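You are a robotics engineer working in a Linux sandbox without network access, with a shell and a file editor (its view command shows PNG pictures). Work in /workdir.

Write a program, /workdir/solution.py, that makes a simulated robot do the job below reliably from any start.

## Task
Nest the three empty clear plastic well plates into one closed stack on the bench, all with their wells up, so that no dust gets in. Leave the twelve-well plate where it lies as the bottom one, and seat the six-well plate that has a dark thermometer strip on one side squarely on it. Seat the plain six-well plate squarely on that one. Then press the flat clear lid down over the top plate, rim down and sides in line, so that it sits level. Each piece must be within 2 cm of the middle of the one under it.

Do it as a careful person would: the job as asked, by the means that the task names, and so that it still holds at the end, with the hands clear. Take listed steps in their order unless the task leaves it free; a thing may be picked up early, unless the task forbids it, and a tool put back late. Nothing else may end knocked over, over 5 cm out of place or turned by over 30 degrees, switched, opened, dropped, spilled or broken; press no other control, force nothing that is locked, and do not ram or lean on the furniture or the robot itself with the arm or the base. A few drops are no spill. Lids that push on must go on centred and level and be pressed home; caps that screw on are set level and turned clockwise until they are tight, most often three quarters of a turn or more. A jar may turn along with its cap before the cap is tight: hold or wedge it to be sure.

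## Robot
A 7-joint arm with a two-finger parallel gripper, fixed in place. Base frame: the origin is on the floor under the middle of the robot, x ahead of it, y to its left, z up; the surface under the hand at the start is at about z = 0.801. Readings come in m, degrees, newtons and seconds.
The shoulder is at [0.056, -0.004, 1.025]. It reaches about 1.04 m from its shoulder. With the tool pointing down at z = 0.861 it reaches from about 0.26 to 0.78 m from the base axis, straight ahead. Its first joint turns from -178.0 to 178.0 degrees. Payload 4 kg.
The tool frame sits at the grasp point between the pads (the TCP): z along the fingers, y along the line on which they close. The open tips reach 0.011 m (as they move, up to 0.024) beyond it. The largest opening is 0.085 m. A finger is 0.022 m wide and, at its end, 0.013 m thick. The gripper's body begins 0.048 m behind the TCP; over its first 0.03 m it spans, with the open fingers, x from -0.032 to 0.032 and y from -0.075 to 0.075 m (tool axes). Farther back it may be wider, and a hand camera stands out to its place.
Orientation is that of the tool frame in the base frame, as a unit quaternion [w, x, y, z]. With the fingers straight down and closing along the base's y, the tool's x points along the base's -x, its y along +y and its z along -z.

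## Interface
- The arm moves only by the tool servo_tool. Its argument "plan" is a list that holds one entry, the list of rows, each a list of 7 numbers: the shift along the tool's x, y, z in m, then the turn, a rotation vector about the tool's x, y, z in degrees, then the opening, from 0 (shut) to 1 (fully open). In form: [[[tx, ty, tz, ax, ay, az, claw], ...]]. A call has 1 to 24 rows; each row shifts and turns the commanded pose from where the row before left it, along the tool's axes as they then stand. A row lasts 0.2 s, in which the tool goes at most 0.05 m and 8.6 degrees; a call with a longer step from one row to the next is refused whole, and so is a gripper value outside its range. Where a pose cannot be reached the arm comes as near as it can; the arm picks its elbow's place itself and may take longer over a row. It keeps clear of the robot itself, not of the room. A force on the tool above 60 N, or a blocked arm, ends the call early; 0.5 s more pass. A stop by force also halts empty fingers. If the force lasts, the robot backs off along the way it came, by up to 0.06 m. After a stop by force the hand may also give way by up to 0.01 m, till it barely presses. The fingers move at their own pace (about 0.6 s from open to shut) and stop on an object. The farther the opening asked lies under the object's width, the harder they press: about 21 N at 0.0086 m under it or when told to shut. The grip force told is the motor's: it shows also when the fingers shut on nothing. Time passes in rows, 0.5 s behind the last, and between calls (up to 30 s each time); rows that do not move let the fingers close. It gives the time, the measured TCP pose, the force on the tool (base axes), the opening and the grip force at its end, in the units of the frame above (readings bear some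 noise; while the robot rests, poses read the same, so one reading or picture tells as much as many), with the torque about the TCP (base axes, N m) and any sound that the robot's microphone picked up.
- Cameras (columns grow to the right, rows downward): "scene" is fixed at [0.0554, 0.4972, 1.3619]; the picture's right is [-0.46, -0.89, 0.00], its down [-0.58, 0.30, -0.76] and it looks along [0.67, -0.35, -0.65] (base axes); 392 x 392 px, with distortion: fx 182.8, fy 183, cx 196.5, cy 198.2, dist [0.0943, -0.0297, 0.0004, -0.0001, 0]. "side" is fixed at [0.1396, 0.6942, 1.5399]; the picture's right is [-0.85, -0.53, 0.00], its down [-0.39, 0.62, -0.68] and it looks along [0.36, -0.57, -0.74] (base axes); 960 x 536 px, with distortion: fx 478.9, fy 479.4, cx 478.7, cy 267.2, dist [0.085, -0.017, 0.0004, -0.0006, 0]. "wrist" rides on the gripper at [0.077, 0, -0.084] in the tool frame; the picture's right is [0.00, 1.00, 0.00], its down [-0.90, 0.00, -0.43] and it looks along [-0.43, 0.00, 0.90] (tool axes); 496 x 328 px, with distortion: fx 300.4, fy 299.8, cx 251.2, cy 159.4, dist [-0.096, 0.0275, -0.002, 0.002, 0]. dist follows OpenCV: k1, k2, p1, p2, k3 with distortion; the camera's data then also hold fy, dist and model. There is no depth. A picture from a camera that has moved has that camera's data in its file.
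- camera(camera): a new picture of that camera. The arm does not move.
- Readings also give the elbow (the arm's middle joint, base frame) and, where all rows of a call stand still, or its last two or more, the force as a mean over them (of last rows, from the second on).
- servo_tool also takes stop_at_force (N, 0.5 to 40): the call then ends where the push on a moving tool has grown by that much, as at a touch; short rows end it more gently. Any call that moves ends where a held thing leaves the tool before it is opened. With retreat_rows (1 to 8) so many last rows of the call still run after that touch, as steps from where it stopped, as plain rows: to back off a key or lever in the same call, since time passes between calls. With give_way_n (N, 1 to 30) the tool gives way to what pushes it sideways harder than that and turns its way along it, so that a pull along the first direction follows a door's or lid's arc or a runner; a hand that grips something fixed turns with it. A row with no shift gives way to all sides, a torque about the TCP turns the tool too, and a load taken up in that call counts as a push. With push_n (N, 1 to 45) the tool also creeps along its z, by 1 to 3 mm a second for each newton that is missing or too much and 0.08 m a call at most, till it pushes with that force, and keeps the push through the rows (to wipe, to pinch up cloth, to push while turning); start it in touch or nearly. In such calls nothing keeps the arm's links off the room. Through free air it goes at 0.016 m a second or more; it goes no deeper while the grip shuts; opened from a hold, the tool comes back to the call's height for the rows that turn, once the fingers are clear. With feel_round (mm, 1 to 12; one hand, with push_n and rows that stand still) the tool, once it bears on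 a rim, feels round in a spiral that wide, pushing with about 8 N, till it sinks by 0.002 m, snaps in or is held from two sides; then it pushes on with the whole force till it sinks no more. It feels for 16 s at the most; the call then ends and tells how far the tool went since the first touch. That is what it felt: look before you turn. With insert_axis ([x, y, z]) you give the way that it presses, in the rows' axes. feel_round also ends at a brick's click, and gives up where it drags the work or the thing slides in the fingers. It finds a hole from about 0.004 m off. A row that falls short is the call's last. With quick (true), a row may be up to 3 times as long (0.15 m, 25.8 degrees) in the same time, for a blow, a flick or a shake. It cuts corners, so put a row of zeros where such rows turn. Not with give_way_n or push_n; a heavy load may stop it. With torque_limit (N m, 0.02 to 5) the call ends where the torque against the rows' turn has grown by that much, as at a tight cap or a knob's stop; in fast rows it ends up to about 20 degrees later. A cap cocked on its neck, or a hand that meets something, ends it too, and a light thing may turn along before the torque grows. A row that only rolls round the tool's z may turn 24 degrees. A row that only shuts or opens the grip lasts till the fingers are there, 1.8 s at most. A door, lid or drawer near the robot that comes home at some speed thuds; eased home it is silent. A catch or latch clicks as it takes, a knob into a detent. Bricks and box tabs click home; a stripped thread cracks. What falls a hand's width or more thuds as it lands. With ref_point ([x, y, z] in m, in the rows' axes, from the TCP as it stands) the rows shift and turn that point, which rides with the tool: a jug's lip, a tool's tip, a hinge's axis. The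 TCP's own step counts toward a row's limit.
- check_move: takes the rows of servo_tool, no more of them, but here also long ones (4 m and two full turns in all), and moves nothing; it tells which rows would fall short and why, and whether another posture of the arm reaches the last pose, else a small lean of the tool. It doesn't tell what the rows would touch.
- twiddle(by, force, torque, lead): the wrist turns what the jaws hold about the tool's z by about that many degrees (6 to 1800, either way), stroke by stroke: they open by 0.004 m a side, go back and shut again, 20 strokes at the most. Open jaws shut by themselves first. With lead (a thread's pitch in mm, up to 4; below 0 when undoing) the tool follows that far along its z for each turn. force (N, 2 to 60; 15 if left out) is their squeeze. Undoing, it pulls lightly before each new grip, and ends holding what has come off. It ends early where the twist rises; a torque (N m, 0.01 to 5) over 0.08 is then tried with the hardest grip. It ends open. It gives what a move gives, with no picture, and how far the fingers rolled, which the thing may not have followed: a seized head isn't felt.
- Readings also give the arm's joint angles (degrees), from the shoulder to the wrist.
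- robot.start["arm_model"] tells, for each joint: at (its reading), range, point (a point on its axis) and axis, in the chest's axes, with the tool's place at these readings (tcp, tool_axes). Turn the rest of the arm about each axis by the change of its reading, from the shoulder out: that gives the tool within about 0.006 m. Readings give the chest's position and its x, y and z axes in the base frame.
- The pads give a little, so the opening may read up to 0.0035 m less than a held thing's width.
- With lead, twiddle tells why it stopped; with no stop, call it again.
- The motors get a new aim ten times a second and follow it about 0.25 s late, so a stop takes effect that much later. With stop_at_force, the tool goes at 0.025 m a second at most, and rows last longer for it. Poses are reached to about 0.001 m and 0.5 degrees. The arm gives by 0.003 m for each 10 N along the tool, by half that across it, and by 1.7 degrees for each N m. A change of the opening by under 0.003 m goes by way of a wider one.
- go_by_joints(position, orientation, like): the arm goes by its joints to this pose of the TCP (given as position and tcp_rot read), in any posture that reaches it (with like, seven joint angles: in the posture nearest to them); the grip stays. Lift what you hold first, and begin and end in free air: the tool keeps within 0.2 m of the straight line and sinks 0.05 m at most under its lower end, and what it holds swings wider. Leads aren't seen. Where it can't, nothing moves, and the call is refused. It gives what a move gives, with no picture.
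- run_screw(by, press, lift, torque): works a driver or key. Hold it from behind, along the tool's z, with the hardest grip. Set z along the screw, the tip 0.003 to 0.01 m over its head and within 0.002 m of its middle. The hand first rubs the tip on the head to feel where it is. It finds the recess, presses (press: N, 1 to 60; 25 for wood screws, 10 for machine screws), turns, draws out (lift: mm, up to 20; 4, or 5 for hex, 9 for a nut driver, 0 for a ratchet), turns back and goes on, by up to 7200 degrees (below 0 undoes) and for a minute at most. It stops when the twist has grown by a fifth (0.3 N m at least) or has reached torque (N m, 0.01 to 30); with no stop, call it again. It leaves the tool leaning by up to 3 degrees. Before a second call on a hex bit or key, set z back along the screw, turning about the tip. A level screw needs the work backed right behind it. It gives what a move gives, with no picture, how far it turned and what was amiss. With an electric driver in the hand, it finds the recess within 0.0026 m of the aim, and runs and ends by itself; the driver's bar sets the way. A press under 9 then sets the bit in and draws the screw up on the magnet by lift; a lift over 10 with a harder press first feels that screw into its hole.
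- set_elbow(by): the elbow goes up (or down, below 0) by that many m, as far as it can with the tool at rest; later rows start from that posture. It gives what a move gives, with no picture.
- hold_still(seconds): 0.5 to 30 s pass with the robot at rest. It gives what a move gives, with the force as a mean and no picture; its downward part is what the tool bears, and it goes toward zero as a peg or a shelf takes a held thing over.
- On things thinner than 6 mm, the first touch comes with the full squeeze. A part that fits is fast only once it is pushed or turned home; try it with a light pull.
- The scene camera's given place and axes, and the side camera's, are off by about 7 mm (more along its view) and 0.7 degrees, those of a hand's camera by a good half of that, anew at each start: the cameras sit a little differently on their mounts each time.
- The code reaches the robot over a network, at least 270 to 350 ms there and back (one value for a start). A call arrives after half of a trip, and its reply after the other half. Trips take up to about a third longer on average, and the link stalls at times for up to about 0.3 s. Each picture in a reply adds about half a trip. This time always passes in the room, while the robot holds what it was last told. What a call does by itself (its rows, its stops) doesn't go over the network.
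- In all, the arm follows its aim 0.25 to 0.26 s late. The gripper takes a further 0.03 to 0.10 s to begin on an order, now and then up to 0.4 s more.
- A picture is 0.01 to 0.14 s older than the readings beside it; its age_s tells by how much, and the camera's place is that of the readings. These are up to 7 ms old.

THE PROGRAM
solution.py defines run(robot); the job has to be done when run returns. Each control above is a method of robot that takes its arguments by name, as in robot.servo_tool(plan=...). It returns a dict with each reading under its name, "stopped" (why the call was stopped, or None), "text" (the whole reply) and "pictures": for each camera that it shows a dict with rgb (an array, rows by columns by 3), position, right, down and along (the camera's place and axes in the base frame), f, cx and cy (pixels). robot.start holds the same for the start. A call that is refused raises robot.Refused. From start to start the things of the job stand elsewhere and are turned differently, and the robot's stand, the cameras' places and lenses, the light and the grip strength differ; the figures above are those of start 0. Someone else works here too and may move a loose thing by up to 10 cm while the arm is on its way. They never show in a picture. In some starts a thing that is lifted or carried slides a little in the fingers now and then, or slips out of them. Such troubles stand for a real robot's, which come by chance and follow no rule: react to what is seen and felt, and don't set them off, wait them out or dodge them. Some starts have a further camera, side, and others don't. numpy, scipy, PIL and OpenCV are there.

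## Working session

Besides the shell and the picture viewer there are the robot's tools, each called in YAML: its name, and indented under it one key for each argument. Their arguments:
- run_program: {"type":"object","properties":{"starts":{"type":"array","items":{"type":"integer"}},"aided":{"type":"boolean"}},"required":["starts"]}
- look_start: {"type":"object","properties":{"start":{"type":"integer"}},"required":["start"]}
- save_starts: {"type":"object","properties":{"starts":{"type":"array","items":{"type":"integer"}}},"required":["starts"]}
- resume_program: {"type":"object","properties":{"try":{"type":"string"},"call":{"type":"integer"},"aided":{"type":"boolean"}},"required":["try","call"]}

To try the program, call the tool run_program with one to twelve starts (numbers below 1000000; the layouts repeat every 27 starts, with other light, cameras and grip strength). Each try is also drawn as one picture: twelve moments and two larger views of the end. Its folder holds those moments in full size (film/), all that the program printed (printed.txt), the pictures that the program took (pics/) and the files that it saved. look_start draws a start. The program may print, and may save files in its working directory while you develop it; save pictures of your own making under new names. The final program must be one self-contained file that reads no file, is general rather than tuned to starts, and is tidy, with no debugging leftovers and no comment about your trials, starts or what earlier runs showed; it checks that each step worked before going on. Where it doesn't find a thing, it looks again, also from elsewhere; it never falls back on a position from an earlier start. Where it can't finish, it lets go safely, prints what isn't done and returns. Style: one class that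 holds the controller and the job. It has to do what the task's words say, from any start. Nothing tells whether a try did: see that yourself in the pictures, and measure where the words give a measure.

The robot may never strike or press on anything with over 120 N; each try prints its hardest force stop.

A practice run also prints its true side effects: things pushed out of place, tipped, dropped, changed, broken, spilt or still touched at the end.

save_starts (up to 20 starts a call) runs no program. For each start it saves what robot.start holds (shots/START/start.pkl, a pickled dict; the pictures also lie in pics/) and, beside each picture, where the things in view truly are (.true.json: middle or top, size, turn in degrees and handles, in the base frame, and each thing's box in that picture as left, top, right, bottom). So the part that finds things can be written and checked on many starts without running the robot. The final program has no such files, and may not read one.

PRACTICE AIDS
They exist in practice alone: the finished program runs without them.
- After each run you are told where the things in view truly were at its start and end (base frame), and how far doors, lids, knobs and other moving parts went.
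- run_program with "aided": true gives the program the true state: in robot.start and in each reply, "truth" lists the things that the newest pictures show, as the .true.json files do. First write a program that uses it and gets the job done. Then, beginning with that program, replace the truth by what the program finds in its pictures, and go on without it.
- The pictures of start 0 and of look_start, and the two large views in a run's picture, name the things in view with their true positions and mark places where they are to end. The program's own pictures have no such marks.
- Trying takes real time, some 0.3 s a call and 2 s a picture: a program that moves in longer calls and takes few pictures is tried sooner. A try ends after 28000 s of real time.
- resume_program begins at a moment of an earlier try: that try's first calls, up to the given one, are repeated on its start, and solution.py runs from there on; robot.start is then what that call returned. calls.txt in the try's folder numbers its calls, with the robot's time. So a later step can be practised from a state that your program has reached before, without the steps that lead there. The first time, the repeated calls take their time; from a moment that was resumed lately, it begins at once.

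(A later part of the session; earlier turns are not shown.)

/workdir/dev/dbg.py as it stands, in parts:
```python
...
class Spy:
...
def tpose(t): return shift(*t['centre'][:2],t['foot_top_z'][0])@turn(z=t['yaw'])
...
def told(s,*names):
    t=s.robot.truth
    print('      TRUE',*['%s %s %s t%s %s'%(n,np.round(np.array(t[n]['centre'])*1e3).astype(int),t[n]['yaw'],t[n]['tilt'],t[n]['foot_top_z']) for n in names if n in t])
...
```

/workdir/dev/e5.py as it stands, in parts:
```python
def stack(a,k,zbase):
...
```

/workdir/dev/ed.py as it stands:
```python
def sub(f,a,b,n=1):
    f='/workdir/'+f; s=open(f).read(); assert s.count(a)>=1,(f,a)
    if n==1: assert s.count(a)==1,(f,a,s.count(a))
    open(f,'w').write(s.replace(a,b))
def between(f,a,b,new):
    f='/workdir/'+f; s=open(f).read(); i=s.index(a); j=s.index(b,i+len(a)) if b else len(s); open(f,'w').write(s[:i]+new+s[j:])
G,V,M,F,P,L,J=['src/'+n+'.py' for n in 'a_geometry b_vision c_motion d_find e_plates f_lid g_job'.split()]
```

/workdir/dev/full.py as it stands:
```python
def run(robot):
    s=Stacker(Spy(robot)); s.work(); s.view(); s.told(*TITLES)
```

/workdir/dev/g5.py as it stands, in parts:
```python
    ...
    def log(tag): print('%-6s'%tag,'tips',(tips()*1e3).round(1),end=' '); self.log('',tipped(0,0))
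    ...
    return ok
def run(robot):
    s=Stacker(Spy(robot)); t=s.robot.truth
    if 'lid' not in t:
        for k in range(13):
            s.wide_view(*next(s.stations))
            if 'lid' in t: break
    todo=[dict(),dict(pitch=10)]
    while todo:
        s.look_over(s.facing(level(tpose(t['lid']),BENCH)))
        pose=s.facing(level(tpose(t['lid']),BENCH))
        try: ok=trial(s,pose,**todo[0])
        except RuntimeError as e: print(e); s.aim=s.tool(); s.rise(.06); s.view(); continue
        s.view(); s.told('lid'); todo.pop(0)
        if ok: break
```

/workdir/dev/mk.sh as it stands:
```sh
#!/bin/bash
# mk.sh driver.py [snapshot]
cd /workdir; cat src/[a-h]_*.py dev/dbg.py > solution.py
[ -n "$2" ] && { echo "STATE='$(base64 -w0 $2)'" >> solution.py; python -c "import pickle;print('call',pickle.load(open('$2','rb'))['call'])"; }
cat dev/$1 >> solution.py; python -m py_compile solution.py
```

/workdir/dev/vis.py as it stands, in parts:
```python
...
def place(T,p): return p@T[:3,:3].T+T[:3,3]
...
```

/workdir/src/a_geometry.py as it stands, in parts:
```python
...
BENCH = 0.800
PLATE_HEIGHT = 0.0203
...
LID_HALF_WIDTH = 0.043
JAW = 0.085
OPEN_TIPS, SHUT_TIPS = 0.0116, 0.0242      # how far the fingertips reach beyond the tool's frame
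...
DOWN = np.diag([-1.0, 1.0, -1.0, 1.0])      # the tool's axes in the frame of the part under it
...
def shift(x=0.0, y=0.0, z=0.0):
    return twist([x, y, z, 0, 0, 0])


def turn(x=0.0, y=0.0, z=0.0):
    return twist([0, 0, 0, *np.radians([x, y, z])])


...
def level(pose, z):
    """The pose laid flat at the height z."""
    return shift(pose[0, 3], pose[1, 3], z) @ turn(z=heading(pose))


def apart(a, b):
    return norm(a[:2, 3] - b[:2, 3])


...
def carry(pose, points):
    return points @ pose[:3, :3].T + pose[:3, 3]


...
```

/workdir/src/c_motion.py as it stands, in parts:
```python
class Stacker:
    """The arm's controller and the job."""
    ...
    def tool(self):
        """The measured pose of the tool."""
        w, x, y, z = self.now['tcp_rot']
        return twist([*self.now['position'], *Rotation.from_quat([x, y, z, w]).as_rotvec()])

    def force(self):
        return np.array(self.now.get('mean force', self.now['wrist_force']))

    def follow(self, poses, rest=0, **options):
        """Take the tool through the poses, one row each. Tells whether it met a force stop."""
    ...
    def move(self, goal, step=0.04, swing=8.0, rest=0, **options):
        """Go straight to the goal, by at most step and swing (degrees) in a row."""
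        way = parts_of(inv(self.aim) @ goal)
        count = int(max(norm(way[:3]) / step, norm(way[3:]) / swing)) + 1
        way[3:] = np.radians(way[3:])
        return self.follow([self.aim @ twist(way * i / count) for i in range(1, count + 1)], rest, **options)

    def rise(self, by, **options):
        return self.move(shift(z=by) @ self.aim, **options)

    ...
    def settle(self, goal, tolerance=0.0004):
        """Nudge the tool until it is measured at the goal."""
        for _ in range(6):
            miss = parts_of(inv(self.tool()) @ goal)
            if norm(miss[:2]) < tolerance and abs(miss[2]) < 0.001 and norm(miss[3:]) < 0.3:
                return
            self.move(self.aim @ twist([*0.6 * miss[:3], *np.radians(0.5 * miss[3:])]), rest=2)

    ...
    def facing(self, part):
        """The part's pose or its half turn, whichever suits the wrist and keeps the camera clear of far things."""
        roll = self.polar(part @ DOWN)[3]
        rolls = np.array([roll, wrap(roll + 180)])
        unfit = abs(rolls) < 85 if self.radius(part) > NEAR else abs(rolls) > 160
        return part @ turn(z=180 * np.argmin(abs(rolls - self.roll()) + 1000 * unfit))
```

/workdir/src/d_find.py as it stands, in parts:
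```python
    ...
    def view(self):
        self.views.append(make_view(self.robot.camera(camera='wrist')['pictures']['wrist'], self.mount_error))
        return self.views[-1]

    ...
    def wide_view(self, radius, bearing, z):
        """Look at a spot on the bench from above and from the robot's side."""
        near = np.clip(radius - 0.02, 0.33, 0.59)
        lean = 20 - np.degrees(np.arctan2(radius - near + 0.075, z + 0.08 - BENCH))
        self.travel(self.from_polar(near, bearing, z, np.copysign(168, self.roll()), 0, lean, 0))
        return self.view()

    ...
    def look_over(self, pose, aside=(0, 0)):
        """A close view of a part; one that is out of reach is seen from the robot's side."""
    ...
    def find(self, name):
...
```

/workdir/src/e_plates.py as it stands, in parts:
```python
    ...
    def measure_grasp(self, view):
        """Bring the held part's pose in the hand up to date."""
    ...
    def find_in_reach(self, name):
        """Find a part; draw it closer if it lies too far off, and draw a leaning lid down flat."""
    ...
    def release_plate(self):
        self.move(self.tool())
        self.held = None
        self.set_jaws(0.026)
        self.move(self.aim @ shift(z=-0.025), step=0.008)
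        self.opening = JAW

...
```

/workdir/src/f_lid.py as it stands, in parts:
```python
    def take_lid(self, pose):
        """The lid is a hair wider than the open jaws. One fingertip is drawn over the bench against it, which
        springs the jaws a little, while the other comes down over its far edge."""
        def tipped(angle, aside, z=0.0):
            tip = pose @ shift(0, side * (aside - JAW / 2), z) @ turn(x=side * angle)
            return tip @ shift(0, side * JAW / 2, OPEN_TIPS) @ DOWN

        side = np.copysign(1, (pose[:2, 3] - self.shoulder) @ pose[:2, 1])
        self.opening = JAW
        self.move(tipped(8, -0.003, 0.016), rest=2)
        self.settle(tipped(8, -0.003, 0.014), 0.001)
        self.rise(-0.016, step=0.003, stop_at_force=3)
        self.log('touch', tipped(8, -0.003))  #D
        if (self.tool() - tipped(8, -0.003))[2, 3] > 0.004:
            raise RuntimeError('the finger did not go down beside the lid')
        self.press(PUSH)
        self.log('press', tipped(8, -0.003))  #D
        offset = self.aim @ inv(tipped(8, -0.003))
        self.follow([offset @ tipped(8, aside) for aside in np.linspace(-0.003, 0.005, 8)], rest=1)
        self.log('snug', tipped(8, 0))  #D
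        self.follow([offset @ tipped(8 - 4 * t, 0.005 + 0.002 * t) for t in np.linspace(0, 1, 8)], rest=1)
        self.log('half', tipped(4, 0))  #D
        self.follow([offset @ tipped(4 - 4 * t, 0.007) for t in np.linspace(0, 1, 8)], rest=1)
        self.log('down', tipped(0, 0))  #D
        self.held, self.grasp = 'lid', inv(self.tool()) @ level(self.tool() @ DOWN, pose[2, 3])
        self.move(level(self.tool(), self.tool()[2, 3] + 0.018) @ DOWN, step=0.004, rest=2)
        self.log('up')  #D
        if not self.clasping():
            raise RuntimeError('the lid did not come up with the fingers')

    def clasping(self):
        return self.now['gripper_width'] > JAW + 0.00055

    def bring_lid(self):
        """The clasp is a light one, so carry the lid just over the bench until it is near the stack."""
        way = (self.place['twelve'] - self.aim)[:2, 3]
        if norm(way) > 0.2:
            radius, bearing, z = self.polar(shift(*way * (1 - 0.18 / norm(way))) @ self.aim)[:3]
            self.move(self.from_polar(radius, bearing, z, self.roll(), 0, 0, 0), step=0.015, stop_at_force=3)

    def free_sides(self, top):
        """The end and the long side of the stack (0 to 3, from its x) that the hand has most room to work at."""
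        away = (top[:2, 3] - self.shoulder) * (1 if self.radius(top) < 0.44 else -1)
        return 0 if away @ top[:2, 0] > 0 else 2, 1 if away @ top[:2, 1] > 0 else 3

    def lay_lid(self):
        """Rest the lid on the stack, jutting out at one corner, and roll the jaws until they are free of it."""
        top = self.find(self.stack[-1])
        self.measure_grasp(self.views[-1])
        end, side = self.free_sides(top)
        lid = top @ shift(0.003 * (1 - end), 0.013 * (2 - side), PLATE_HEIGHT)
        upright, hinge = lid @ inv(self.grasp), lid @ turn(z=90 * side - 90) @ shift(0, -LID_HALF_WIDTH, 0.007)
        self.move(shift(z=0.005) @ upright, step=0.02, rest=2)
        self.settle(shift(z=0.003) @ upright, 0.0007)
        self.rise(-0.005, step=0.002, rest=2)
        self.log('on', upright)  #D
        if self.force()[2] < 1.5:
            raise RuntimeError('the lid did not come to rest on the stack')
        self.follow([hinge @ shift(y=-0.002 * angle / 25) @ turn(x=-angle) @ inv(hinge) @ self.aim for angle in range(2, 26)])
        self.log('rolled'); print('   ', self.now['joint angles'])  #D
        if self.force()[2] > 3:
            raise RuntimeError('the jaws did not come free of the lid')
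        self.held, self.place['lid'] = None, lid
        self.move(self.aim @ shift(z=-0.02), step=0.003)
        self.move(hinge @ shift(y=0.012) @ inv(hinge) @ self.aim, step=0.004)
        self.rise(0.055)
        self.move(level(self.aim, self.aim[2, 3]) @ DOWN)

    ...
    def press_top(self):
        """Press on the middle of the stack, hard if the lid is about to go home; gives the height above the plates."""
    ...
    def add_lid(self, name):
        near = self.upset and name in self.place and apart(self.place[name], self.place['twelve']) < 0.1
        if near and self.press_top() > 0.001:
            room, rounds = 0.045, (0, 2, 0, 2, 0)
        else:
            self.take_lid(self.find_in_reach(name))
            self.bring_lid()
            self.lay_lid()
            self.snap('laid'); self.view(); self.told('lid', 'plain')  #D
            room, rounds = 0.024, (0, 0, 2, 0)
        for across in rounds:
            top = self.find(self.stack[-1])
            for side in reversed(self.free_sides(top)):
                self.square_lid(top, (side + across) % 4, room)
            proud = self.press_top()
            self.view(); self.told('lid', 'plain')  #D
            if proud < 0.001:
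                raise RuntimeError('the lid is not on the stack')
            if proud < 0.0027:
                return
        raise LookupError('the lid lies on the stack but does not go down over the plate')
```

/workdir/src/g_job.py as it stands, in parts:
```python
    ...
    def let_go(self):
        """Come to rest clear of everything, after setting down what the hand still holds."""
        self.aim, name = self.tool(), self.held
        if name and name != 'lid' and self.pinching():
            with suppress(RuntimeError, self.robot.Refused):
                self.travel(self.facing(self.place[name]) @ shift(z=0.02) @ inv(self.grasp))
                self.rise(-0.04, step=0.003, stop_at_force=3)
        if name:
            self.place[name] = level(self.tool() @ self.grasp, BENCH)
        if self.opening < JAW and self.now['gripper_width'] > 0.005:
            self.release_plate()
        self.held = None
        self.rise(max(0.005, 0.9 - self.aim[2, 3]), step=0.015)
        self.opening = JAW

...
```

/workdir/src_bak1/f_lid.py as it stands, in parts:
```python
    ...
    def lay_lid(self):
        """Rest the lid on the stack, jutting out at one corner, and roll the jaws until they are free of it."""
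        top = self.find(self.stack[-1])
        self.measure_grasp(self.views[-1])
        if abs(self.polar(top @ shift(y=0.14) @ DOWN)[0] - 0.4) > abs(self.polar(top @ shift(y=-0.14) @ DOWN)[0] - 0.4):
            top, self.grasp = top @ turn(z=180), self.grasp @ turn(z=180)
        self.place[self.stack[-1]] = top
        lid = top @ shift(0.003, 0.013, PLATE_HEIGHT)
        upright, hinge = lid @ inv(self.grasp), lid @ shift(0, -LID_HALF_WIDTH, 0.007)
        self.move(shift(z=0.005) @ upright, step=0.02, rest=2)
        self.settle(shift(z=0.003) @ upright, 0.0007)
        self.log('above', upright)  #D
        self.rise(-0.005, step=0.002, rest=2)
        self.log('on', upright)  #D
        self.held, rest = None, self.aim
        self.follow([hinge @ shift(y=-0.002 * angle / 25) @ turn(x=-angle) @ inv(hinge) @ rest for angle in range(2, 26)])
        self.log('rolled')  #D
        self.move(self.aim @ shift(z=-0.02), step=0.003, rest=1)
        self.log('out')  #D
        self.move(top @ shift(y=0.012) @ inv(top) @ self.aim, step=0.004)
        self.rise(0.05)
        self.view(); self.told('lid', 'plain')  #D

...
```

run_program:
  starts: [0,4,9]
  aided: true

```text
start 0: the program ran to its end; ended at 78 s after 34 calls; force stops 0; side effects: plate lid is still touched; picture: runs/030_start0/film.png
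truly, at the start (base frame, m): six-well plate with thermometer strip middle [0.417, 0.5, 0.81], turned 92.0 degrees; twelve-well plate middle [0.484, 0.226, 0.81], turned 149.0 degrees; six-well plate middle [0.656, 0.168, 0.81], turned 51.0 degrees; well plate lid middle [0.645, -0.124, 0.805], turned -145.0 degrees; labeller power switch middle [0.586, 0.302, 0.839], turned to 60.0 degrees (shut 0.0, open 60.0); reset button middle [0.56, 0.328, 0.834], slid to -0.0 (shut 0.0, open 0.004); feed button middle [0.534, 0.355, 0.834], slid to -0.0 (shut 0.0, open 0.004); read button middle [0.873, -0.049, 0.814], slid to -0.0 (shut 0.0, open 0.004); apply button middle [0.507, 0.381, 0.834], slid to -0.0 (shut 0.0, open 0.004)
truly, at the end (base frame, m): six-well plate with thermometer strip middle [0.417, 0.5, 0.81], turned 92.0 degrees; twelve-well plate middle [0.484, 0.226, 0.81], turned 149.0 degrees; six-well plate middle [0.656, 0.168, 0.81], turned 51.0 degrees; well plate lid middle [0.676, -0.166, 0.815], turned -145.0 degrees; read button middle [0.873, -0.049, 0.814], slid to -0.0 (shut 0.0, open 0.004); reagent reservoir middle [0.993, -0.117, 0.815], turned -49.0 degrees; shaker power switch middle [0.994, 0.1, 0.861], turned to -0.0 degrees (shut 0.0, open 60.0); wash bottle middle [1.102, -0.063, 0.905], turned 155.0 degrees; lab beaker middle [0.94, 0.184, 0.847], turned -45.0 degrees; shaker speed dial middle [1.075, 0.02, 0.861], turned to 0.0 degrees (shut 0.0, open 300.0)
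truly, parts that move: labeller power switch turns from 0 (shut) to 60 (open) degrees: 60 at the start, 60 to 60 on the way, 60 at the end; reset button slides from 0 (shut) to 4 (open) mm: -0 at the start, -0 to -0 on the way, -0 at the end; feed button slides from 0 (shut) to 4 (open) mm: -0 at the start, -0 to -0 on the way, -0 at the end; read button slides from 0 (shut) to 4 (open) mm: -0 at the start, -0 to -0 on the way, -0 at the end; apply button slides from 0 (shut) to 4 (open) mm: -0 at the start, -0 to -0 on the way, -0 at the end; shaker power switch turns from 0 (shut) to 60 (open) degrees: -0 at the start, -0 to -0 on the way, -0 at the end; shaker speed dial turns from 0 (shut) to 300 (open) degrees: 0 at the start, 0 to 0 on the way, 0 at the end
snug   tips [3.3 7.5]    24          [-0.1 -2.9  2.4 -2.8 -0.2 -0.1] F [0.1 0.5 0.3] M [-0.06 -0.    0.  ] w 85.2 
p10    tips [0.7 5.6]    26          [ 0.8 -3.5  0.1 -3.3 -0.3 -0.1] F [-0.9  1.   7. ] M [-0.22  0.05 -0.01] w 85.9 
d10    tips [0.5 5.3]    30          [ 1.8 -9.8 -0.1 -3.3 -0.4 -0.1] F [0.2 2.9 9.8] M [-0.23  0.05 -0.01] w 85.9 
p15    tips [0.6 5.3]    32          [  1.8 -10.   -0.1  -3.1  -0.5  -0.1] F [-0.9  3.6 14.2] M [-0.09  0.11  0.01] w 85.9 
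d15    tips [0.6 5.4]    35          [  2.8 -17.2   0.   -3.2  -0.3   0.1] F [-0.3  5.2 14.9] M [-0.26  0.08 -0.08] w 85.9 
p20    tips [0.6 5.2]    37          [  2.8 -17.5  -0.1  -3.1  -0.3  -0.1] F [-1.3  5.7 19. ] M [-0.16  0.08 -0.07] w 85.9 
d20    tips [0.5 5.1]    41          [  3.8 -24.2  -0.2  -3.1  -0.3   0.1] F [-0.7  7.6 20. ] M [-0.22  0.13 -0.02] w 85.9 
up     tips [12.6 12. ]    43          [ -0.2 -26.3   9.3   0.5   0.3   0. ] F [-0.1  0.1 -0.1] M [-0.01  0.02 -0.02] w 85.2 
      TRUE lid [ 660 -146  805] -145.0 t0 [0.8, 0.81]
snug   tips [5.2 8.9]    58          [ 0.1 -3.3  2.2 -2.5  0.1 -0.4] F [-0.4  0.6  0.4] M [-0.03 -0.02  0.02] w 85.2 
p10    tips [3.4 7.6]    60          [ 0.9 -3.3  0.7 -2.8 -0.2 -0.6] F [-2.7  1.1  7.5] M [-0.02 -0.02 -0.11] w 86.0 
d10    tips [3.  7.4]    64          [  2.1 -10.    0.6  -2.9  -0.3  -0.3] F [-1.9  3.4 10.3] M [-0.21 -0.05 -0.04] w 86.0 
p15    tips [2.3 6.2]    66          [  2.3 -10.5  -0.2  -2.6  -0.4  -0.4] F [-3.2  3.5 13.4] M [ 0.06 -0.03 -0.07] w 86.0 
d15    tips [2.2 5.4]    70          [  3.6 -16.1  -0.5  -2.1  -0.4  -0.1] F [-3.5  5.8 14.8] M [ 0.33 -0.06  0.08] w 86.0 
p20    tips [2.  4.9]    71          [  3.6 -16.3  -0.8  -2.   -0.6  -0. ] F [-4.1  6.1 18.3] M [ 0.49 -0.03  0.12] w 86.0 
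d20    tips [1.8 3.9]    75          [  4.7 -22.   -1.2  -1.5  -0.6   0.1] F [-4.1  8.5 19.2] M [ 0.62 -0.05  0.22] w 86.0 
up     tips [12.4 14. ]    77          [ -0.1 -25.3   8.6  -1.1  -9.3  -0.1] F [ 0.1 -0.4 -0.2] M [-0.02 -0.01 -0.02] w 86.0 
      TRUE lid [ 676 -166  815] -145.0 t5 [0.805, 0.825]

start 4: the program ran to its end; ended at 33 s after 15 calls; force stops 0; side effects: none; picture: runs/030_start4/film.png
truly, at the start (base frame, m): six-well plate with thermometer strip middle [0.464, 0.432, 0.81], turned 118.0 degrees; twelve-well plate middle [0.484, 0.058, 0.81], turned 131.0 degrees; six-well plate middle [0.671, 0.089, 0.81], turned -127.0 degrees; well plate lid middle [0.677, -0.161, 0.805], turned 5.0 degrees
truly, at the end (base frame, m): six-well plate with thermometer strip middle [0.464, 0.432, 0.81], turned 118.0 degrees; twelve-well plate middle [0.484, 0.058, 0.81], turned 131.0 degrees; six-well plate middle [0.671, 0.089, 0.81], turned -127.0 degrees; well plate lid middle [0.757, -0.175, 0.805], turned 9.0 degrees; read button middle [0.908, -0.155, 0.814], slid to -0.0 (shut 0.0, open 0.004); reagent reservoir middle [1.029, -0.222, 0.815], turned -49.0 degrees; labeller power switch middle [0.621, 0.196, 0.839], turned to 60.0 degrees (shut 0.0, open 60.0); shaker power switch middle [1.03, -0.005, 0.861], turned to -0.0 degrees (shut 0.0, open 60.0); lab beaker middle [0.976, 0.078, 0.847], turned -45.0 degrees; reset button middle [0.595, 0.222, 0.834], slid to -0.0 (shut 0.0, open 0.004); shaker speed dial middle [1.11, -0.086, 0.861], turned to 0.0 degrees (shut 0.0, open 300.0); feed button middle [0.569, 0.249, 0.834], slid to -0.0 (shut 0.0, open 0.004); wash bottle middle [1.138, -0.169, 0.905],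 turned 155.0 degrees
truly, parts that move: read button slides from 0 (shut) to 4 (open) mm: -0 at the start, -0 to -0 on the way, -0 at the end; labeller power switch turns from 0 (shut) to 60 (open) degrees: 60 at the start, 60 to 60 on the way, 60 at the end; shaker power switch turns from 0 (shut) to 60 (open) degrees: -0 at the start, -0 to -0 on the way, -0 at the end; reset button slides from 0 (shut) to 4 (open) mm: -0 at the start, -0 to -0 on the way, -0 at the end; feed button slides from 0 (shut) to 4 (open) mm: -0 at the start, -0 to -0 on the way, -0 at the end; shaker speed dial turns from 0 (shut) to 300 (open) degrees: 0 at the start, 0 to 0 on the way, 0 at the end
snug   tips [3.7 7.7]    13          [ 0.5 -2.2  2.7 -2.6 -0.2  0. ] F [1.2 0.3 1. ] M [-0.09 -0.02  0.01] w 85.0 
p10    tips [1.2 6.3]    15          [ 0.7 -4.7  0.7 -3.5 -0.5 -0.2] F [-1.5 -0.7  6.6] M [-0.39 -0.01 -0.08] w 86.1 
d10    tips [0.9 5.2]    19          [ 2.  -8.6  0.  -2.9 -0.3  0. ] F [-0.8  2.7 10.4] M [-0.16 -0.08 -0.05] w 86.3 
p15    tips [0.8 5.1]    20          [ 1.9 -8.7 -0.1 -2.9 -0.4 -0.1] F [-2.3  3.6 13.9] M [-0.12 -0.01 -0.02] w 86.3 
d15    tips [1.1 4.9]    24          [  3.5 -13.5   0.   -2.5  -0.5   0.2] F [-2.   6.2 15. ] M [ 0.02 -0.   -0.02] w 86.1 
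p20    tips [1.  4.8]    26          [  3.6 -13.6  -0.1  -2.5  -0.6   0.3] F [-3.1  5.9 19. ] M [0.02 0.01 0.02] w 86.1 
d20    tips [0.1 0.9]    30          [  4.5 -17.7  -2.5  -0.5  -0.4   0.3] F [-1.9  9.2 20.3] M [ 1.04  0.2  -0.07] w 85.8 
up     tips [ 8.2 11.2]    32          [  0.2 -24.5   6.7  -2.1   0.2  -0.1] F [-0.3  0.6 -0.1] M [-0.   -0.02  0.03] w 85.0 
      TRUE lid [ 757 -175  805] 9.0 t0 [0.8, 0.81]

start 9: the program ran to its end; ended at 77 s after 33 calls; force stops 0; side effects: plate lid is still touched; picture: runs/030_start9/film.png
truly, at the start (base frame, m): six-well plate with thermometer strip middle [0.477, 0.488, 0.811], turned -42.0 degrees; twelve-well plate middle [0.409, 0.087, 0.81], turned 142.0 degrees; six-well plate middle [0.487, 0.29, 0.81], turned 134.0 degrees; well plate lid middle [0.629, -0.136, 0.805], turned 158.0 degrees
truly, at the end (base frame, m): six-well plate with thermometer strip middle [0.477, 0.488, 0.811], turned -42.0 degrees; twelve-well plate middle [0.409, 0.087, 0.81], turned 142.0 degrees; six-well plate middle [0.487, 0.29, 0.81], turned 134.0 degrees; well plate lid middle [0.65, -0.089, 0.816], turned 158.0 degrees; read button middle [0.873, -0.049, 0.814], slid to -0.0 (shut 0.0, open 0.004); reagent reservoir middle [0.994, -0.116, 0.815], turned -49.0 degrees; shaker power switch middle [0.994, 0.101, 0.861], turned to -0.0 degrees (shut 0.0, open 60.0); labeller power switch middle [0.586, 0.302, 0.839], turned to 60.0 degrees (shut 0.0, open 60.0); lab beaker middle [0.94, 0.184, 0.847], turned -45.0 degrees; reset button middle [0.56, 0.328, 0.834], slid to -0.0 (shut 0.0, open 0.004); shaker speed dial middle [1.075, 0.02, 0.861], turned to 0.0 degrees (shut 0.0,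 open 300.0); wash bottle middle [1.102, -0.063, 0.905], turned 155.0 degrees
truly, parts that move: read button slides from 0 (shut) to 4 (open) mm: -0 at the start, -0 to -0 on the way, -0 at the end; shaker power switch turns from 0 (shut) to 60 (open) degrees: -0 at the start, -0 to -0 on the way, -0 at the end; labeller power switch turns from 0 (shut) to 60 (open) degrees: 60 at the start, 60 to 60 on the way, 60 at the end; reset button slides from 0 (shut) to 4 (open) mm: -0 at the start, -0 to -0 on the way, -0 at the end; shaker speed dial turns from 0 (shut) to 300 (open) degrees: 0 at the start, 0 to 0 on the way, 0 at the end
snug   tips [3.2 7.3]    23          [-0.2  2.3  2.2  2.8 -0.4  0.1] F [ 0.3 -0.4  1. ] M [0.06 0.04 0.  ] w 85.2 
p10    tips [1.6 6.3]    25          [ 0.5  2.8  0.9  3.2 -0.7  0.1] F [-2.  -0.5  7.3] M [0.26 0.06 0.08] w 85.7 
d10    tips [1.5 6.2]    29          [ 2.2  8.   0.8  3.2 -0.7 -0. ] F [-0.6 -2.6 10. ] M [0.27 0.06 0.01] w 85.7 
p15    tips [1.4 6.1]    31          [ 2.2  8.1  0.7  3.2 -0.8 -0. ] F [-1.4 -2.8 13.9] M [0.26 0.11 0.04] w 85.7 
d15    tips [1.  5.8]    34          [ 3.4 14.4  0.4  3.2 -1.  -0. ] F [-0.8 -4.9 15.6] M [0.29 0.08 0.02] w 85.9 
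p20    tips [0.9 5.7]    36          [ 3.6 14.8  0.3  3.3 -1.1 -0. ] F [-2.3 -5.2 19.3] M [0.27 0.13 0.04] w 85.9 
d20    tips [0.6 5.2]    40          [ 4.8 20.9 -0.1  3.1 -1.1 -0.1] F [-1.3 -6.7 19.8] M [0.3  0.16 0.09] w 86.1 
up     tips [13.  12.4]    43          [ 0.5 25.4  9.7 -0.4  0.7 -0. ] F [-0.1 -0.2 -0.1] M [-0.01 -0.    0.01] w 85.4 
      TRUE lid [ 639 -112  805] 158.0 t0 [0.8, 0.81]
snug   tips [4.7 8.6]    57          [-0.3  2.9  1.7  2.5  0.1  0.7] F [-0.7  0.8  0.4] M [ 0.08 -0.01  0.  ] w 85.5 
p10    tips [3.5 7.7]    59          [ 0.8  2.7  0.8  2.7 -0.2  0.7] F [-2.9 -0.1  7.4] M [ 0.   -0.02  0.02] w 85.8 
d10    tips [3.3 7.2]    63          [ 2.   7.6  0.7  2.6 -0.5  0.5] F [-2.  -3.2  9.7] M [ 0.23 -0.05  0.01] w 85.8 
p15    tips [3.2 7.1]    64          [ 2.   7.9  0.6  2.6 -0.6  0.6] F [-3.8 -3.1 13.5] M [ 0.2  -0.04  0.02] w 85.8 
d15    tips [3.3 6.5]    68          [ 3.  14.2  0.5  2.1 -0.6  0.4] F [-3.7 -4.8 15.1] M [-0.02 -0.03 -0.02] w 85.8 
p20    tips [2.4 5.3]    70          [ 3.2 14.8 -0.5  1.9 -0.7  0.5] F [-5.6 -4.9 18.4] M [-0.15  0.03  0.02] w 85.8 
d20    tips [1.9 4. ]    74          [ 4.5 19.3 -1.2  1.4 -0.8  0. ] F [-3.7 -7.7 19.8] M [-0.49 -0.05 -0.16] w 85.8 
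up     tips [12.6 14.4]    76          [-1.9 25.3  8.6  1.2 -9.3  0.4] F [-0.1 -0.1  0.2] M [-0.02 -0.06 -0.  ] w 85.8 
      TRUE lid [650 -89 816] 158.0 t5 [0.805, 0.827]
```

```bash
cd /workdir; python - <<'E'
exec(open('dev/ed.py').read())
between(L,"    def take_lid(","    def clasping(",'''    def take_lid(self, pose):
        """The lid is a hair wider than the open jaws: lay one finger against it and ease the other over its edge,
        with a corner of the pad first."""
        def tipped(roll, aside, z=0.0, pitch=14):
            corner = shift(-ahead * 0.011, side * (aside - JAW / 2), 0.003 + z) @ turn(side * roll) @ turn(y=-ahead * pitch)
            return pose @ corner @ shift(ahead * 0.011, side * JAW / 2, OPEN_TIPS) @ DOWN

        ahead, side = np.copysign(1, (pose[:2, 3] - self.shoulder) @ pose[:2, :2])
        corners = np.array([[ahead * 0.011, side * y, OPEN_TIPS] for y in (-JAW / 2, JAW / 2)])
        self.opening = JAW
        self.move(tipped(4.5, -0.003, 0.012), rest=2)
        self.settle(tipped(4.5, -0.003, 0.010), 0.001)
        offset = self.aim @ inv(tipped(4.5, -0.003, 0.010))
        if self.move(offset @ tipped(4.5, -0.003), step=0.003, stop_at_force=4):
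            raise RuntimeError('the finger did not go down beside the lid')
        self.follow([offset @ tipped(4.5, aside) for aside in np.linspace(-0.003, 0.002, 6)]
                    + [offset @ tipped(4.5 - 2.5 * t, 0.002 + 0.001 * t) for t in np.linspace(0, 1, 6)], rest=1)
        for _ in range(12):
            first, second = carry(self.tool(), corners)[:, 2] - pose[2, 3]
            print('   tips %.1f %.1f F %.1f M %.2f w %.1f' % (first * 1e3, second * 1e3, self.force()[2], side * pose[:3, 0] @ self.now['moment'], self.now['gripper_width'] * 1e3))  #D
            if max(first, second) < 0.0028 or self.force()[2] > 28:
                break
            roll = side * np.clip(350 * (first - second), -0.8, 0.8)
            drop = 0.0015 if first > 0.002 else 0.0006
            self.move(shift(z=-drop) @ self.aim @ inv(self.aim @ inv(self.aim)) @ turn(x=-roll), rest=2)
        if second < 0.0045:
            flat = pose @ shift(*(inv(pose) @ self.tool())[:2, 3] * [0, 1], OPEN_TIPS + 0.002) @ DOWN
            self.move(flat, step=0.001, swing=2, rest=2)
            self.log('flat')  #D
        self.held, self.grasp = 'lid', inv(self.tool()) @ level(self.tool() @ DOWN, pose[2, 3])
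        self.move(shift(z=0.018) @ self.tool(), step=0.004, rest=2)
        self.log('up')  #D
        if not self.clasping():
            raise RuntimeError('the lid did not come up with the fingers')

''')
sub(L," @ inv(self.aim @ inv(self.aim))","")
open('dev/g5.py','w').write('''
def run(robot):
    s=Stacker(Spy(robot)); t=s.robot.truth
    if 'lid' not in t:
        for k in range(13):
            s.wide_view(*next(s.stations))
            if 'lid' in t: break
    for k in range(3):
        s.look_over(s.facing(level(tpose(t['lid']),BENCH)))
        pose=s.facing(level(tpose(t['lid']),BENCH))
        try: s.take_lid(pose); ok=True
        except RuntimeError as e: print(e); s.aim=s.tool(); s.rise(.06); ok=False
        s.view(); s.told('lid')
        if ok: break
''')
E
cat > /tmp/chk.py <<'E'
exec(open('/workdir/src/a_geometry.py').read()); np.set_printoptions(suppress=True,precision=4)
pose=shift(0,0,.8)
for ahead in (1,-1):
  for side in (1,-1):
    def tipped(roll, aside, z=0.0, pitch=14):
        corner = shift(-ahead * 0.011, side * (aside - JAW / 2), 0.003 + z) @ turn(side * roll) @ turn(y=-ahead * pitch)
        return pose @ corner @ shift(ahead * 0.011, side * JAW / 2, OPEN_TIPS) @ DOWN
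    corners = np.array([[ahead * 0.011, side * y, OPEN_TIPS] for y in (-JAW / 2, JAW / 2)])
    T=tipped(4.5,0); f,s=carry(T,corners)[:,2]-.8; roll=side*np.clip(350*(f-s),-.8,.8)
    print(ahead,side,carry(T,corners)[:,2]-.8,carry(T,corners*[-1,1,1])[:,2]-.8,'top',-T[:3,2],'after',carry(T@turn(x=-roll),corners)[:,2]-.8)
E
python /tmp/chk.py; dev/mk.sh g5.py
```

```text
1 1 [0.003  0.0097] [0.0083 0.015 ] top [-0.2419 -0.0761  0.9673] after [0.0036 0.0091]
1 -1 [0.003  0.0097] [0.0083 0.015 ] top [-0.2419  0.0761  0.9673] after [0.0036 0.0091]
-1 1 [0.003  0.0097] [0.0083 0.015 ] top [ 0.2419 -0.0761  0.9673] after [0.0036 0.0091]
-1 -1 [0.003  0.0097] [0.0083 0.015 ] top [0.2419 0.0761 0.9673] after [0.0036 0.0091]
```

run_program:
  starts: [0,9,5,12]
  aided: true

```text
start 0: the program ran to its end; ended at 44 s after 22 calls; force stops 0; side effects: plate lid is still touched; picture: runs/031_start0/film.png
truly, at the start (base frame, m): six-well plate with thermometer strip middle [0.417, 0.5, 0.81], turned 92.0 degrees; twelve-well plate middle [0.484, 0.226, 0.81], turned 149.0 degrees; six-well plate middle [0.656, 0.168, 0.81], turned 51.0 degrees; well plate lid middle [0.645, -0.124, 0.805], turned -145.0 degrees; labeller power switch middle [0.586, 0.302, 0.839], turned to 60.0 degrees (shut 0.0, open 60.0); reset button middle [0.56, 0.328, 0.834], slid to -0.0 (shut 0.0, open 0.004); feed button middle [0.534, 0.355, 0.834], slid to -0.0 (shut 0.0, open 0.004); read button middle [0.873, -0.049, 0.814], slid to -0.0 (shut 0.0, open 0.004); apply button middle [0.507, 0.381, 0.834], slid to -0.0 (shut 0.0, open 0.004)
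truly, at the end (base frame, m): six-well plate with thermometer strip middle [0.417, 0.5, 0.81], turned 92.0 degrees; twelve-well plate middle [0.484, 0.226, 0.81], turned 149.0 degrees; six-well plate middle [0.656, 0.168, 0.81], turned 51.0 degrees; well plate lid middle [0.649, -0.127, 0.826], turned -145.0 degrees; read button middle [0.873, -0.049, 0.814], slid to -0.0 (shut 0.0, open 0.004); reagent reservoir middle [0.993, -0.117, 0.815], turned -49.0 degrees; shaker power switch middle [0.994, 0.1, 0.861], turned to -0.0 degrees (shut 0.0, open 60.0); lab beaker middle [0.94, 0.184, 0.847], turned -45.0 degrees; labeller power switch middle [0.586, 0.302, 0.839], turned to 60.0 degrees (shut 0.0, open 60.0); wash bottle middle [1.102, -0.063, 0.905], turned 155.0 degrees
truly, parts that move: labeller power switch turns from 0 (shut) to 60 (open) degrees: 60 at the start, 60 to 60 on the way, 60 at the end; reset button slides from 0 (shut) to 4 (open) mm: -0 at the start, -0 to -0 on the way, -0 at the end; feed button slides from 0 (shut) to 4 (open) mm: -0 at the start, -0 to -0 on the way, -0 at the end; read button slides from 0 (shut) to 4 (open) mm: -0 at the start, -0 to -0 on the way, -0 at the end; apply button slides from 0 (shut) to 4 (open) mm: -0 at the start, -0 to -0 on the way, -0 at the end; shaker power switch turns from 0 (shut) to 60 (open) degrees: -0 at the start, -0 to -0 on the way, -0 at the end
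   tips 4.2 7.1 F 0.5 M 0.09 w 85.5
   tips 4.0 6.3 F 2.8 M 0.15 w 86.0
   tips 4.3 5.7 F 5.7 M 0.26 w 86.0
   tips 4.5 5.4 F 8.4 M 0.31 w 86.0
   tips 4.1 5.4 F 9.6 M 0.42 w 86.0
   tips 3.8 3.8 F 10.3 M 0.22 w 86.0
   tips 3.6 3.5 F 11.3 M 0.04 w 86.0
   tips 3.7 3.3 F 12.9 M -0.02 w 86.0
   tips 3.1 2.7 F 15.3 M -0.04 w 86.0
   tips 2.0 1.7 F 16.5 M -0.03 w 86.0
   41 flat     [-0.3 -0.3  1.9  0.1 -0.1 -0.3] F [-0.6  0.2  2.5] M [ 0.07 -0.14  0.04] w 86.0 
   43 up       [ 0.1  0.3  1.5 -0.2  0.2  0. ] F [ 0.   0.3 -0.2] M [-0.   -0.02 -0.04] w 86.0 
      TRUE lid [ 649 -127  826] -145.0 t1 [0.819, 0.832]

start 9: the program ran to its end; ended at 44 s after 21 calls; force stops 0; side effects: plate lid is still touched; picture: runs/031_start9/film.png
truly, at the start (base frame, m): six-well plate with thermometer strip middle [0.477, 0.488, 0.811], turned -42.0 degrees; twelve-well plate middle [0.409, 0.087, 0.81], turned 142.0 degrees; six-well plate middle [0.487, 0.29, 0.81], turned 134.0 degrees; well plate lid middle [0.629, -0.136, 0.805], turned 158.0 degrees
truly, at the end (base frame, m): six-well plate with thermometer strip middle [0.477, 0.488, 0.811], turned -42.0 degrees; twelve-well plate middle [0.409, 0.087, 0.81], turned 142.0 degrees; six-well plate middle [0.487, 0.29, 0.81], turned 134.0 degrees; well plate lid middle [0.631, -0.134, 0.824], turned 158.0 degrees; read button middle [0.873, -0.049, 0.814], slid to -0.0 (shut 0.0, open 0.004); reagent reservoir middle [0.994, -0.116, 0.815], turned -49.0 degrees; shaker power switch middle [0.994, 0.101, 0.861], turned to -0.0 degrees (shut 0.0, open 60.0); labeller power switch middle [0.586, 0.302, 0.839], turned to 60.0 degrees (shut 0.0, open 60.0); lab beaker middle [0.94,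 0.184, 0.847], turned -45.0 degrees
truly, parts that move: read button slides from 0 (shut) to 4 (open) mm: -0 at the start, -0 to -0 on the way, -0 at the end; shaker power switch turns from 0 (shut) to 60 (open) degrees: -0 at the start, -0 to -0 on the way, -0 at the end; labeller power switch turns from 0 (shut) to 60 (open) degrees: 60 at the start, 60 to 60 on the way, 60 at the end
   tips 3.3 6.9 F 1.9 M 0.03 w 85.6
   tips 3.5 5.9 F 4.4 M 0.24 w 86.0
   tips 4.1 5.7 F 7.1 M 0.28 w 86.0
   tips 4.4 5.5 F 9.3 M 0.42 w 86.0
   tips 4.4 5.4 F 11.1 M 0.52 w 86.0
   tips 3.5 3.8 F 11.4 M 0.46 w 86.0
   tips 3.2 3.0 F 12.6 M 0.24 w 86.0
   tips 3.1 2.3 F 15.7 M 0.06 w 86.0
   tips 2.9 1.9 F 17.1 M -0.04 w 86.0
   tips 2.3 1.7 F 18.5 M -0.00 w 86.0
   41 flat     [ 0.2 -0.6  1.8 -0.1 -0.6 -0. ] F [ 0.3 -0.5  2.8] M [-0.14 -0.22 -0.03] w 86.0 
   43 up       [-0.4 -0.1  1.   0.  -0.  -0. ] F [-0.1 -0.  -0. ] M [-0.03 -0.    0.01] w 86.0 
      TRUE lid [ 631 -134  824] 158.0 t1 [0.819, 0.83]

start 5: the program ran to its end; ended at 35 s after 17 calls; force stops 0; side effects: plate lid is still touched; picture: runs/031_start5/film.png
truly, at the start (base frame, m): six-well plate with thermometer strip middle [0.373, 0.419, 0.81], turned 61.0 degrees; twelve-well plate middle [0.429, -0.003, 0.81], turned 115.0 degrees; six-well plate middle [0.632, 0.084, 0.81], turned 73.0 degrees; well plate lid middle [0.652, -0.157, 0.805], turned 111.0 degrees
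truly, at the end (base frame, m): six-well plate with thermometer strip middle [0.373, 0.419, 0.81], turned 61.0 degrees; twelve-well plate middle [0.429, -0.003, 0.81], turned 115.0 degrees; six-well plate middle [0.632, 0.084, 0.81], turned 73.0 degrees; well plate lid middle [0.658, -0.156, 0.822], turned 111.0 degrees; read button middle [0.873, -0.12, 0.814], slid to -0.0 (shut 0.0, open 0.004); reagent reservoir middle [0.994, -0.187, 0.815], turned -49.0 degrees; shaker power switch middle [0.994, 0.03, 0.861], turned to -0.0 degrees (shut 0.0, open 60.0); lab beaker middle [0.94, 0.114, 0.847], turned -45.0 degrees; labeller power switch middle [0.586, 0.231, 0.839], turned to 60.0 degrees (shut 0.0, open 60.0); reset button middle [0.56, 0.258, 0.834], slid to -0.0 (shut 0.0, open 0.004); shaker speed dial middle [1.075, -0.05, 0.861], turned to 0.0 degrees (shut 0.0, open 300.0); wash bottle middle [1.102, -0.134, 0.905], turned 155.0 degrees
truly, parts that move: read button slides from 0 (shut) to 4 (open) mm: -0 at the start, -0 to -0 on the way, -0 at the end; shaker power switch turns from 0 (shut) to 60 (open) degrees: -0 at the start, -0 to -0 on the way, -0 at the end; labeller power switch turns from 0 (shut) to 60 (open) degrees: 60 at the start, 60 to 60 on the way, 60 at the end; reset button slides from 0 (shut) to 4 (open) mm: -0 at the start, -0 to -0 on the way, -0 at the end; shaker speed dial turns from 0 (shut) to 300 (open) degrees: 0 at the start, 0 to 0 on the way, 0 at the end
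   tips 3.6 7.0 F 1.8 M 0.02 w 85.5
   tips 3.7 5.9 F 3.3 M 0.14 w 85.9
   tips 4.2 5.7 F 5.9 M 0.22 w 85.9
   tips 4.4 5.5 F 7.6 M 0.30 w 85.9
   tips 4.5 5.3 F 9.3 M 0.37 w 85.9
   tips 3.4 3.1 F 10.3 M 0.24 w 85.9
   tips 3.4 2.9 F 9.6 M 0.16 w 85.9
   tips 2.8 2.7 F 11.1 M 0.04 w 85.9
   32 flat     [ 0.   0.4  2.4  0.2 -0.3  0. ] F [-0.4 -1.2  5.6] M [ 0.23 -0.07  0.04] w 85.9 
   34 up       [-0.4  0.7 -0.4 -0.1  0.1 -0.1] F [ 0.7 -0.2 -0.1] M [ 0.02 -0.03  0.02] w 85.9 
      TRUE lid [ 658 -156  823] 111.0 t0 [0.817, 0.828]

start 12: the program ran to its end; ended at 32 s after 17 calls; force stops 0; side effects: plate lid is still touched; picture: runs/031_start12/film.png
truly, at the start (base frame, m): six-well plate with thermometer strip middle [0.295, 0.455, 0.81], turned 36.0 degrees; twelve-well plate middle [0.319, 0.161, 0.81], turned -119.0 degrees; six-well plate middle [0.589, 0.13, 0.81], turned -35.0 degrees; well plate lid middle [0.476, -0.008, 0.805], turned 28.0 degrees; feed button middle [0.533, 0.284, 0.834], slid to -0.0 (shut 0.0, open 0.004); reset button middle [0.56, 0.258, 0.834], slid to -0.0 (shut 0.0, open 0.004); apply button middle [0.507, 0.311, 0.834], slid to -0.0 (shut 0.0, open 0.004); labeller power switch middle [0.586, 0.231, 0.839], turned to 60.0 degrees (shut 0.0, open 60.0); printer cover middle [0.608, 0.485, 1.012], turned to -0.0 degrees (shut 0.0, open 165.0)
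truly, at the end (base frame, m): six-well plate with thermometer strip middle [0.295, 0.455, 0.81], turned 36.0 degrees; twelve-well plate middle [0.319, 0.161, 0.81], turned -119.0 degrees; six-well plate middle [0.589, 0.13, 0.81], turned -35.0 degrees; well plate lid middle [0.48, -0.012, 0.823], turned 28.0 degrees; labeller power switch middle [0.586, 0.231, 0.839], turned to 60.0 degrees (shut 0.0, open 60.0); reset button middle [0.56, 0.258, 0.834], slid to -0.0 (shut 0.0, open 0.004); feed button middle [0.533, 0.284, 0.834], slid to -0.0 (shut 0.0, open 0.004); apply button middle [0.507, 0.311, 0.834], slid to -0.0 (shut 0.0, open 0.004)
truly, parts that move: feed button slides from 0 (shut) to 4 (open) mm: -0 at the start, -0 to -0 on the way, -0 at the end; reset button slides from 0 (shut) to 4 (open) mm: -0 at the start, -0 to -0 on the way, -0 at the end; apply button slides from 0 (shut) to 4 (open) mm: -0 at the start, -0 to -0 on the way, -0 at the end; labeller power switch turns from 0 (shut) to 60 (open) degrees: 60 at the start, 60 to 60 on the way, 60 at the end; printer cover turns from 0 (shut) to 165 (open) degrees: -0 at the start, -0 to -0 on the way, -0 at the end; read button slides from 0 (shut) to 4 (open) mm: -0 at the start, -0 to -0 on the way, -0 at the end
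   tips 5.4 8.4 F -0.5 M 0.01 w 85.0
   tips 5.4 7.6 F 2.2 M 0.06 w 85.0
   tips 4.5 5.6 F 5.6 M 0.25 w 85.4
   tips 4.2 5.6 F 9.1 M 0.27 w 85.4
   tips 4.2 4.9 F 11.4 M 0.31 w 85.9
   tips 4.3 4.5 F 14.3 M 0.17 w 85.9
   tips 4.1 4.2 F 16.0 M 0.07 w 85.9
   tips 3.9 3.6 F 18.0 M -0.04 w 85.9
   tips 3.5 3.2 F 20.1 M -0.02 w 85.9
   tips 2.2 2.1 F 22.5 M -0.01 w 85.9
   29 flat     [-0.5 -0.   2.2 -0.2  0.3  0.2] F [ 1.5 -0.5  6.8] M [-0.3   0.12  0.06] w 85.9 
   32 up       [ 0.2  0.7 -0.1  0.1 -0.1 -0.1] F [-0.2 -0.  -0.2] M [-0.02  0.01 -0.  ] w 85.9 
      TRUE lid [480 -12 823] 28.0 t1 [0.818, 0.829]
```

```bash
cd /workdir; python - <<'E'
exec(open('dev/ed.py').read())
sub(L,"            print('   tips %.1f %.1f F %.1f M %.2f w %.1f' % (first * 1e3, second * 1e3, self.force()[2], side * pose[:3, 0] @ self.now['moment'], self.now['gripper_width'] * 1e3))  #D\n","")
sub(L,'''            roll = side * np.clip(350 * (first - second), -0.8, 0.8)
            drop = 0.0015 if first > 0.002 else 0.0006
            self.move(shift(z=-drop) @ self.aim @ turn(x=-roll), rest=2)
        if second < 0.0045:
            flat = pose @ shift(*(inv(pose) @ self.tool())[:2, 3] * [0, 1], OPEN_TIPS + 0.002) @ DOWN
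            self.move(flat, step=0.001, swing=2, rest=2)
            self.log('flat')  #D
        self.held, self.grasp = 'lid', inv(self.tool()) @ level(self.tool() @ DOWN, pose[2, 3])
        self.move(shift(z=0.018) @ self.tool(), step=0.004, rest=2)
        self.log('up')  #D
        if not self.clasping():
''','''            roll = side * np.clip(350 * (second - first), -0.8, 0.8)
            self.move(shift(z=-0.0015) @ self.aim @ turn(x=roll), rest=2)
        print('   tips %.1f %.1f F %.1f w %.1f' % (first * 1e3, second * 1e3, self.force()[2], self.now['gripper_width'] * 1e3))  #D
        lid = pose @ shift(y=(inv(pose) @ self.tool())[1, 3])
        self.move(lid @ shift(z=OPEN_TIPS + (0.002 if second < 0.0045 else 0.012)) @ DOWN, step=0.001, swing=2, rest=2)
        self.held, self.grasp = 'lid', inv(self.tool()) @ lid
        self.rise(0.018, step=0.004, rest=2)
        if not self.clasping():
''')
between(L,"        top = self.find(self.stack[-1])\n        self.measure_grasp","        self.follow([hinge",'''        top = self.find(self.stack[-1])
        if not self.clasping():
            raise RuntimeError('the lid slipped out of the fingers')
        with suppress(RuntimeError):
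            self.measure_grasp(self.views[-1])
        end, side = self.free_sides(top)
        lid = top @ shift(0.004 * (1 - end), 0.013 * (2 - side), PLATE_HEIGHT)
        upright, hinge = lid @ inv(self.grasp), lid @ turn(z=90 * side - 90) @ shift(0, -LID_HALF_WIDTH, 0.007)
        self.move(shift(z=0.008) @ upright, step=0.02, rest=2)
        self.settle(shift(z=0.006) @ upright, 0.0007)
        if not self.rise(-0.014, step=0.0015, stop_at_force=2.5):
            raise RuntimeError('the lid did not come to rest on the stack')
        self.rise(-0.001, rest=2)
        self.log('on', upright)  #D
''')
sub(L,'''        self.log('rolled'); print('   ', self.now['joint angles'])  #D
        if self.force()[2] > 3:
''','''        self.log('rolled')  #D
        if self.clasping() and self.force()[2] > 3:
''')
sub(L,'''step=0.015, stop_at_force=3)
''','''step=0.015, stop_at_force=3)
        if not self.clasping():
            raise RuntimeError('the lid slipped out of the fingers')
''')
between(L,"        near = self.upset and","        for across in",'''        near = self.upset and name in self.place and apart(self.place[name], self.place['twelve']) < 0.1
        if near and not self.held and self.press_top() > 0.001:
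            room, rounds = 0.04, (0, 2, 0, 2, 0)
        else:
            if not self.held:
                self.take_lid(self.find_in_reach(name))
                self.bring_lid()
            self.lay_lid()
            self.view(); self.told('lid', 'plain')  #D
            room, rounds = 0.024, (0, 2, 0, 2)
''')
between(J,"        if self.opening < JAW and","        self.rise(max(",'''        if self.opening < JAW and self.now['gripper_width'] > 0.005:
            self.release_plate()
        if not self.clasping():
            self.held = None
''')
E
cat src/g_job.py; dev/mk.sh full.py
```

```text
    # ---- the job ----

    def let_go(self):
        """Come to rest clear of everything, after setting down what the hand still holds."""
        self.aim, name = self.tool(), self.held
        if name and name != 'lid' and self.pinching():
            with suppress(RuntimeError, self.robot.Refused):
                self.travel(self.facing(self.place[name]) @ shift(z=0.02) @ inv(self.grasp))
                self.rise(-0.04, step=0.003, stop_at_force=3)
        if name:
            self.place[name] = level(self.tool() @ self.grasp, BENCH)
        if self.opening < JAW and self.now['gripper_width'] > 0.005:
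            self.release_plate()
        if not self.clasping():
            self.held = None
        self.rise(max(0.005, 0.9 - self.aim[2, 3]), step=0.015)
        self.opening = JAW

    def attempt(self, step, name):
        for _ in range(8):
            try:
                return step(name)
            except (RuntimeError, self.robot.Refused) as trouble:
                print(f'Trying again: {trouble}.')
                print('   at', self.now['time'], xy(self.tool()), self.now['gripper_width']); self.view(); self.told('strip', 'plain', 'lid')  #D
                self.upset = name if name not in self.stack else None
                with suppress(RuntimeError, self.robot.Refused):
                    self.let_go()
        raise LookupError('too many tries failed')

    def work(self):
        try:
            self.attempt(self.calibrate, 'twelve')
            for name in ('strip', 'plain', 'lid'):
                self.attempt(self.add_lid if name == 'lid' else self.add_plate, name)
                self.stack.append(name)
                self.upset = None
                print('== stacked', name, self.now['time'])  #D
            print('The stack is closed.')
        except (LookupError, RuntimeError, self.robot.Refused) as trouble:
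            missing = ', '.join(TITLES[name] for name in TITLES if name not in self.stack)
            print(f'Not finished, since {trouble}. Not on the stack: {missing}.')
        with suppress(RuntimeError, self.robot.Refused):
            self.let_go()
            self.travel(self.from_polar(0.45, self.polar(self.aim)[1], 1.0, self.roll(), 0, 0, 0))
```

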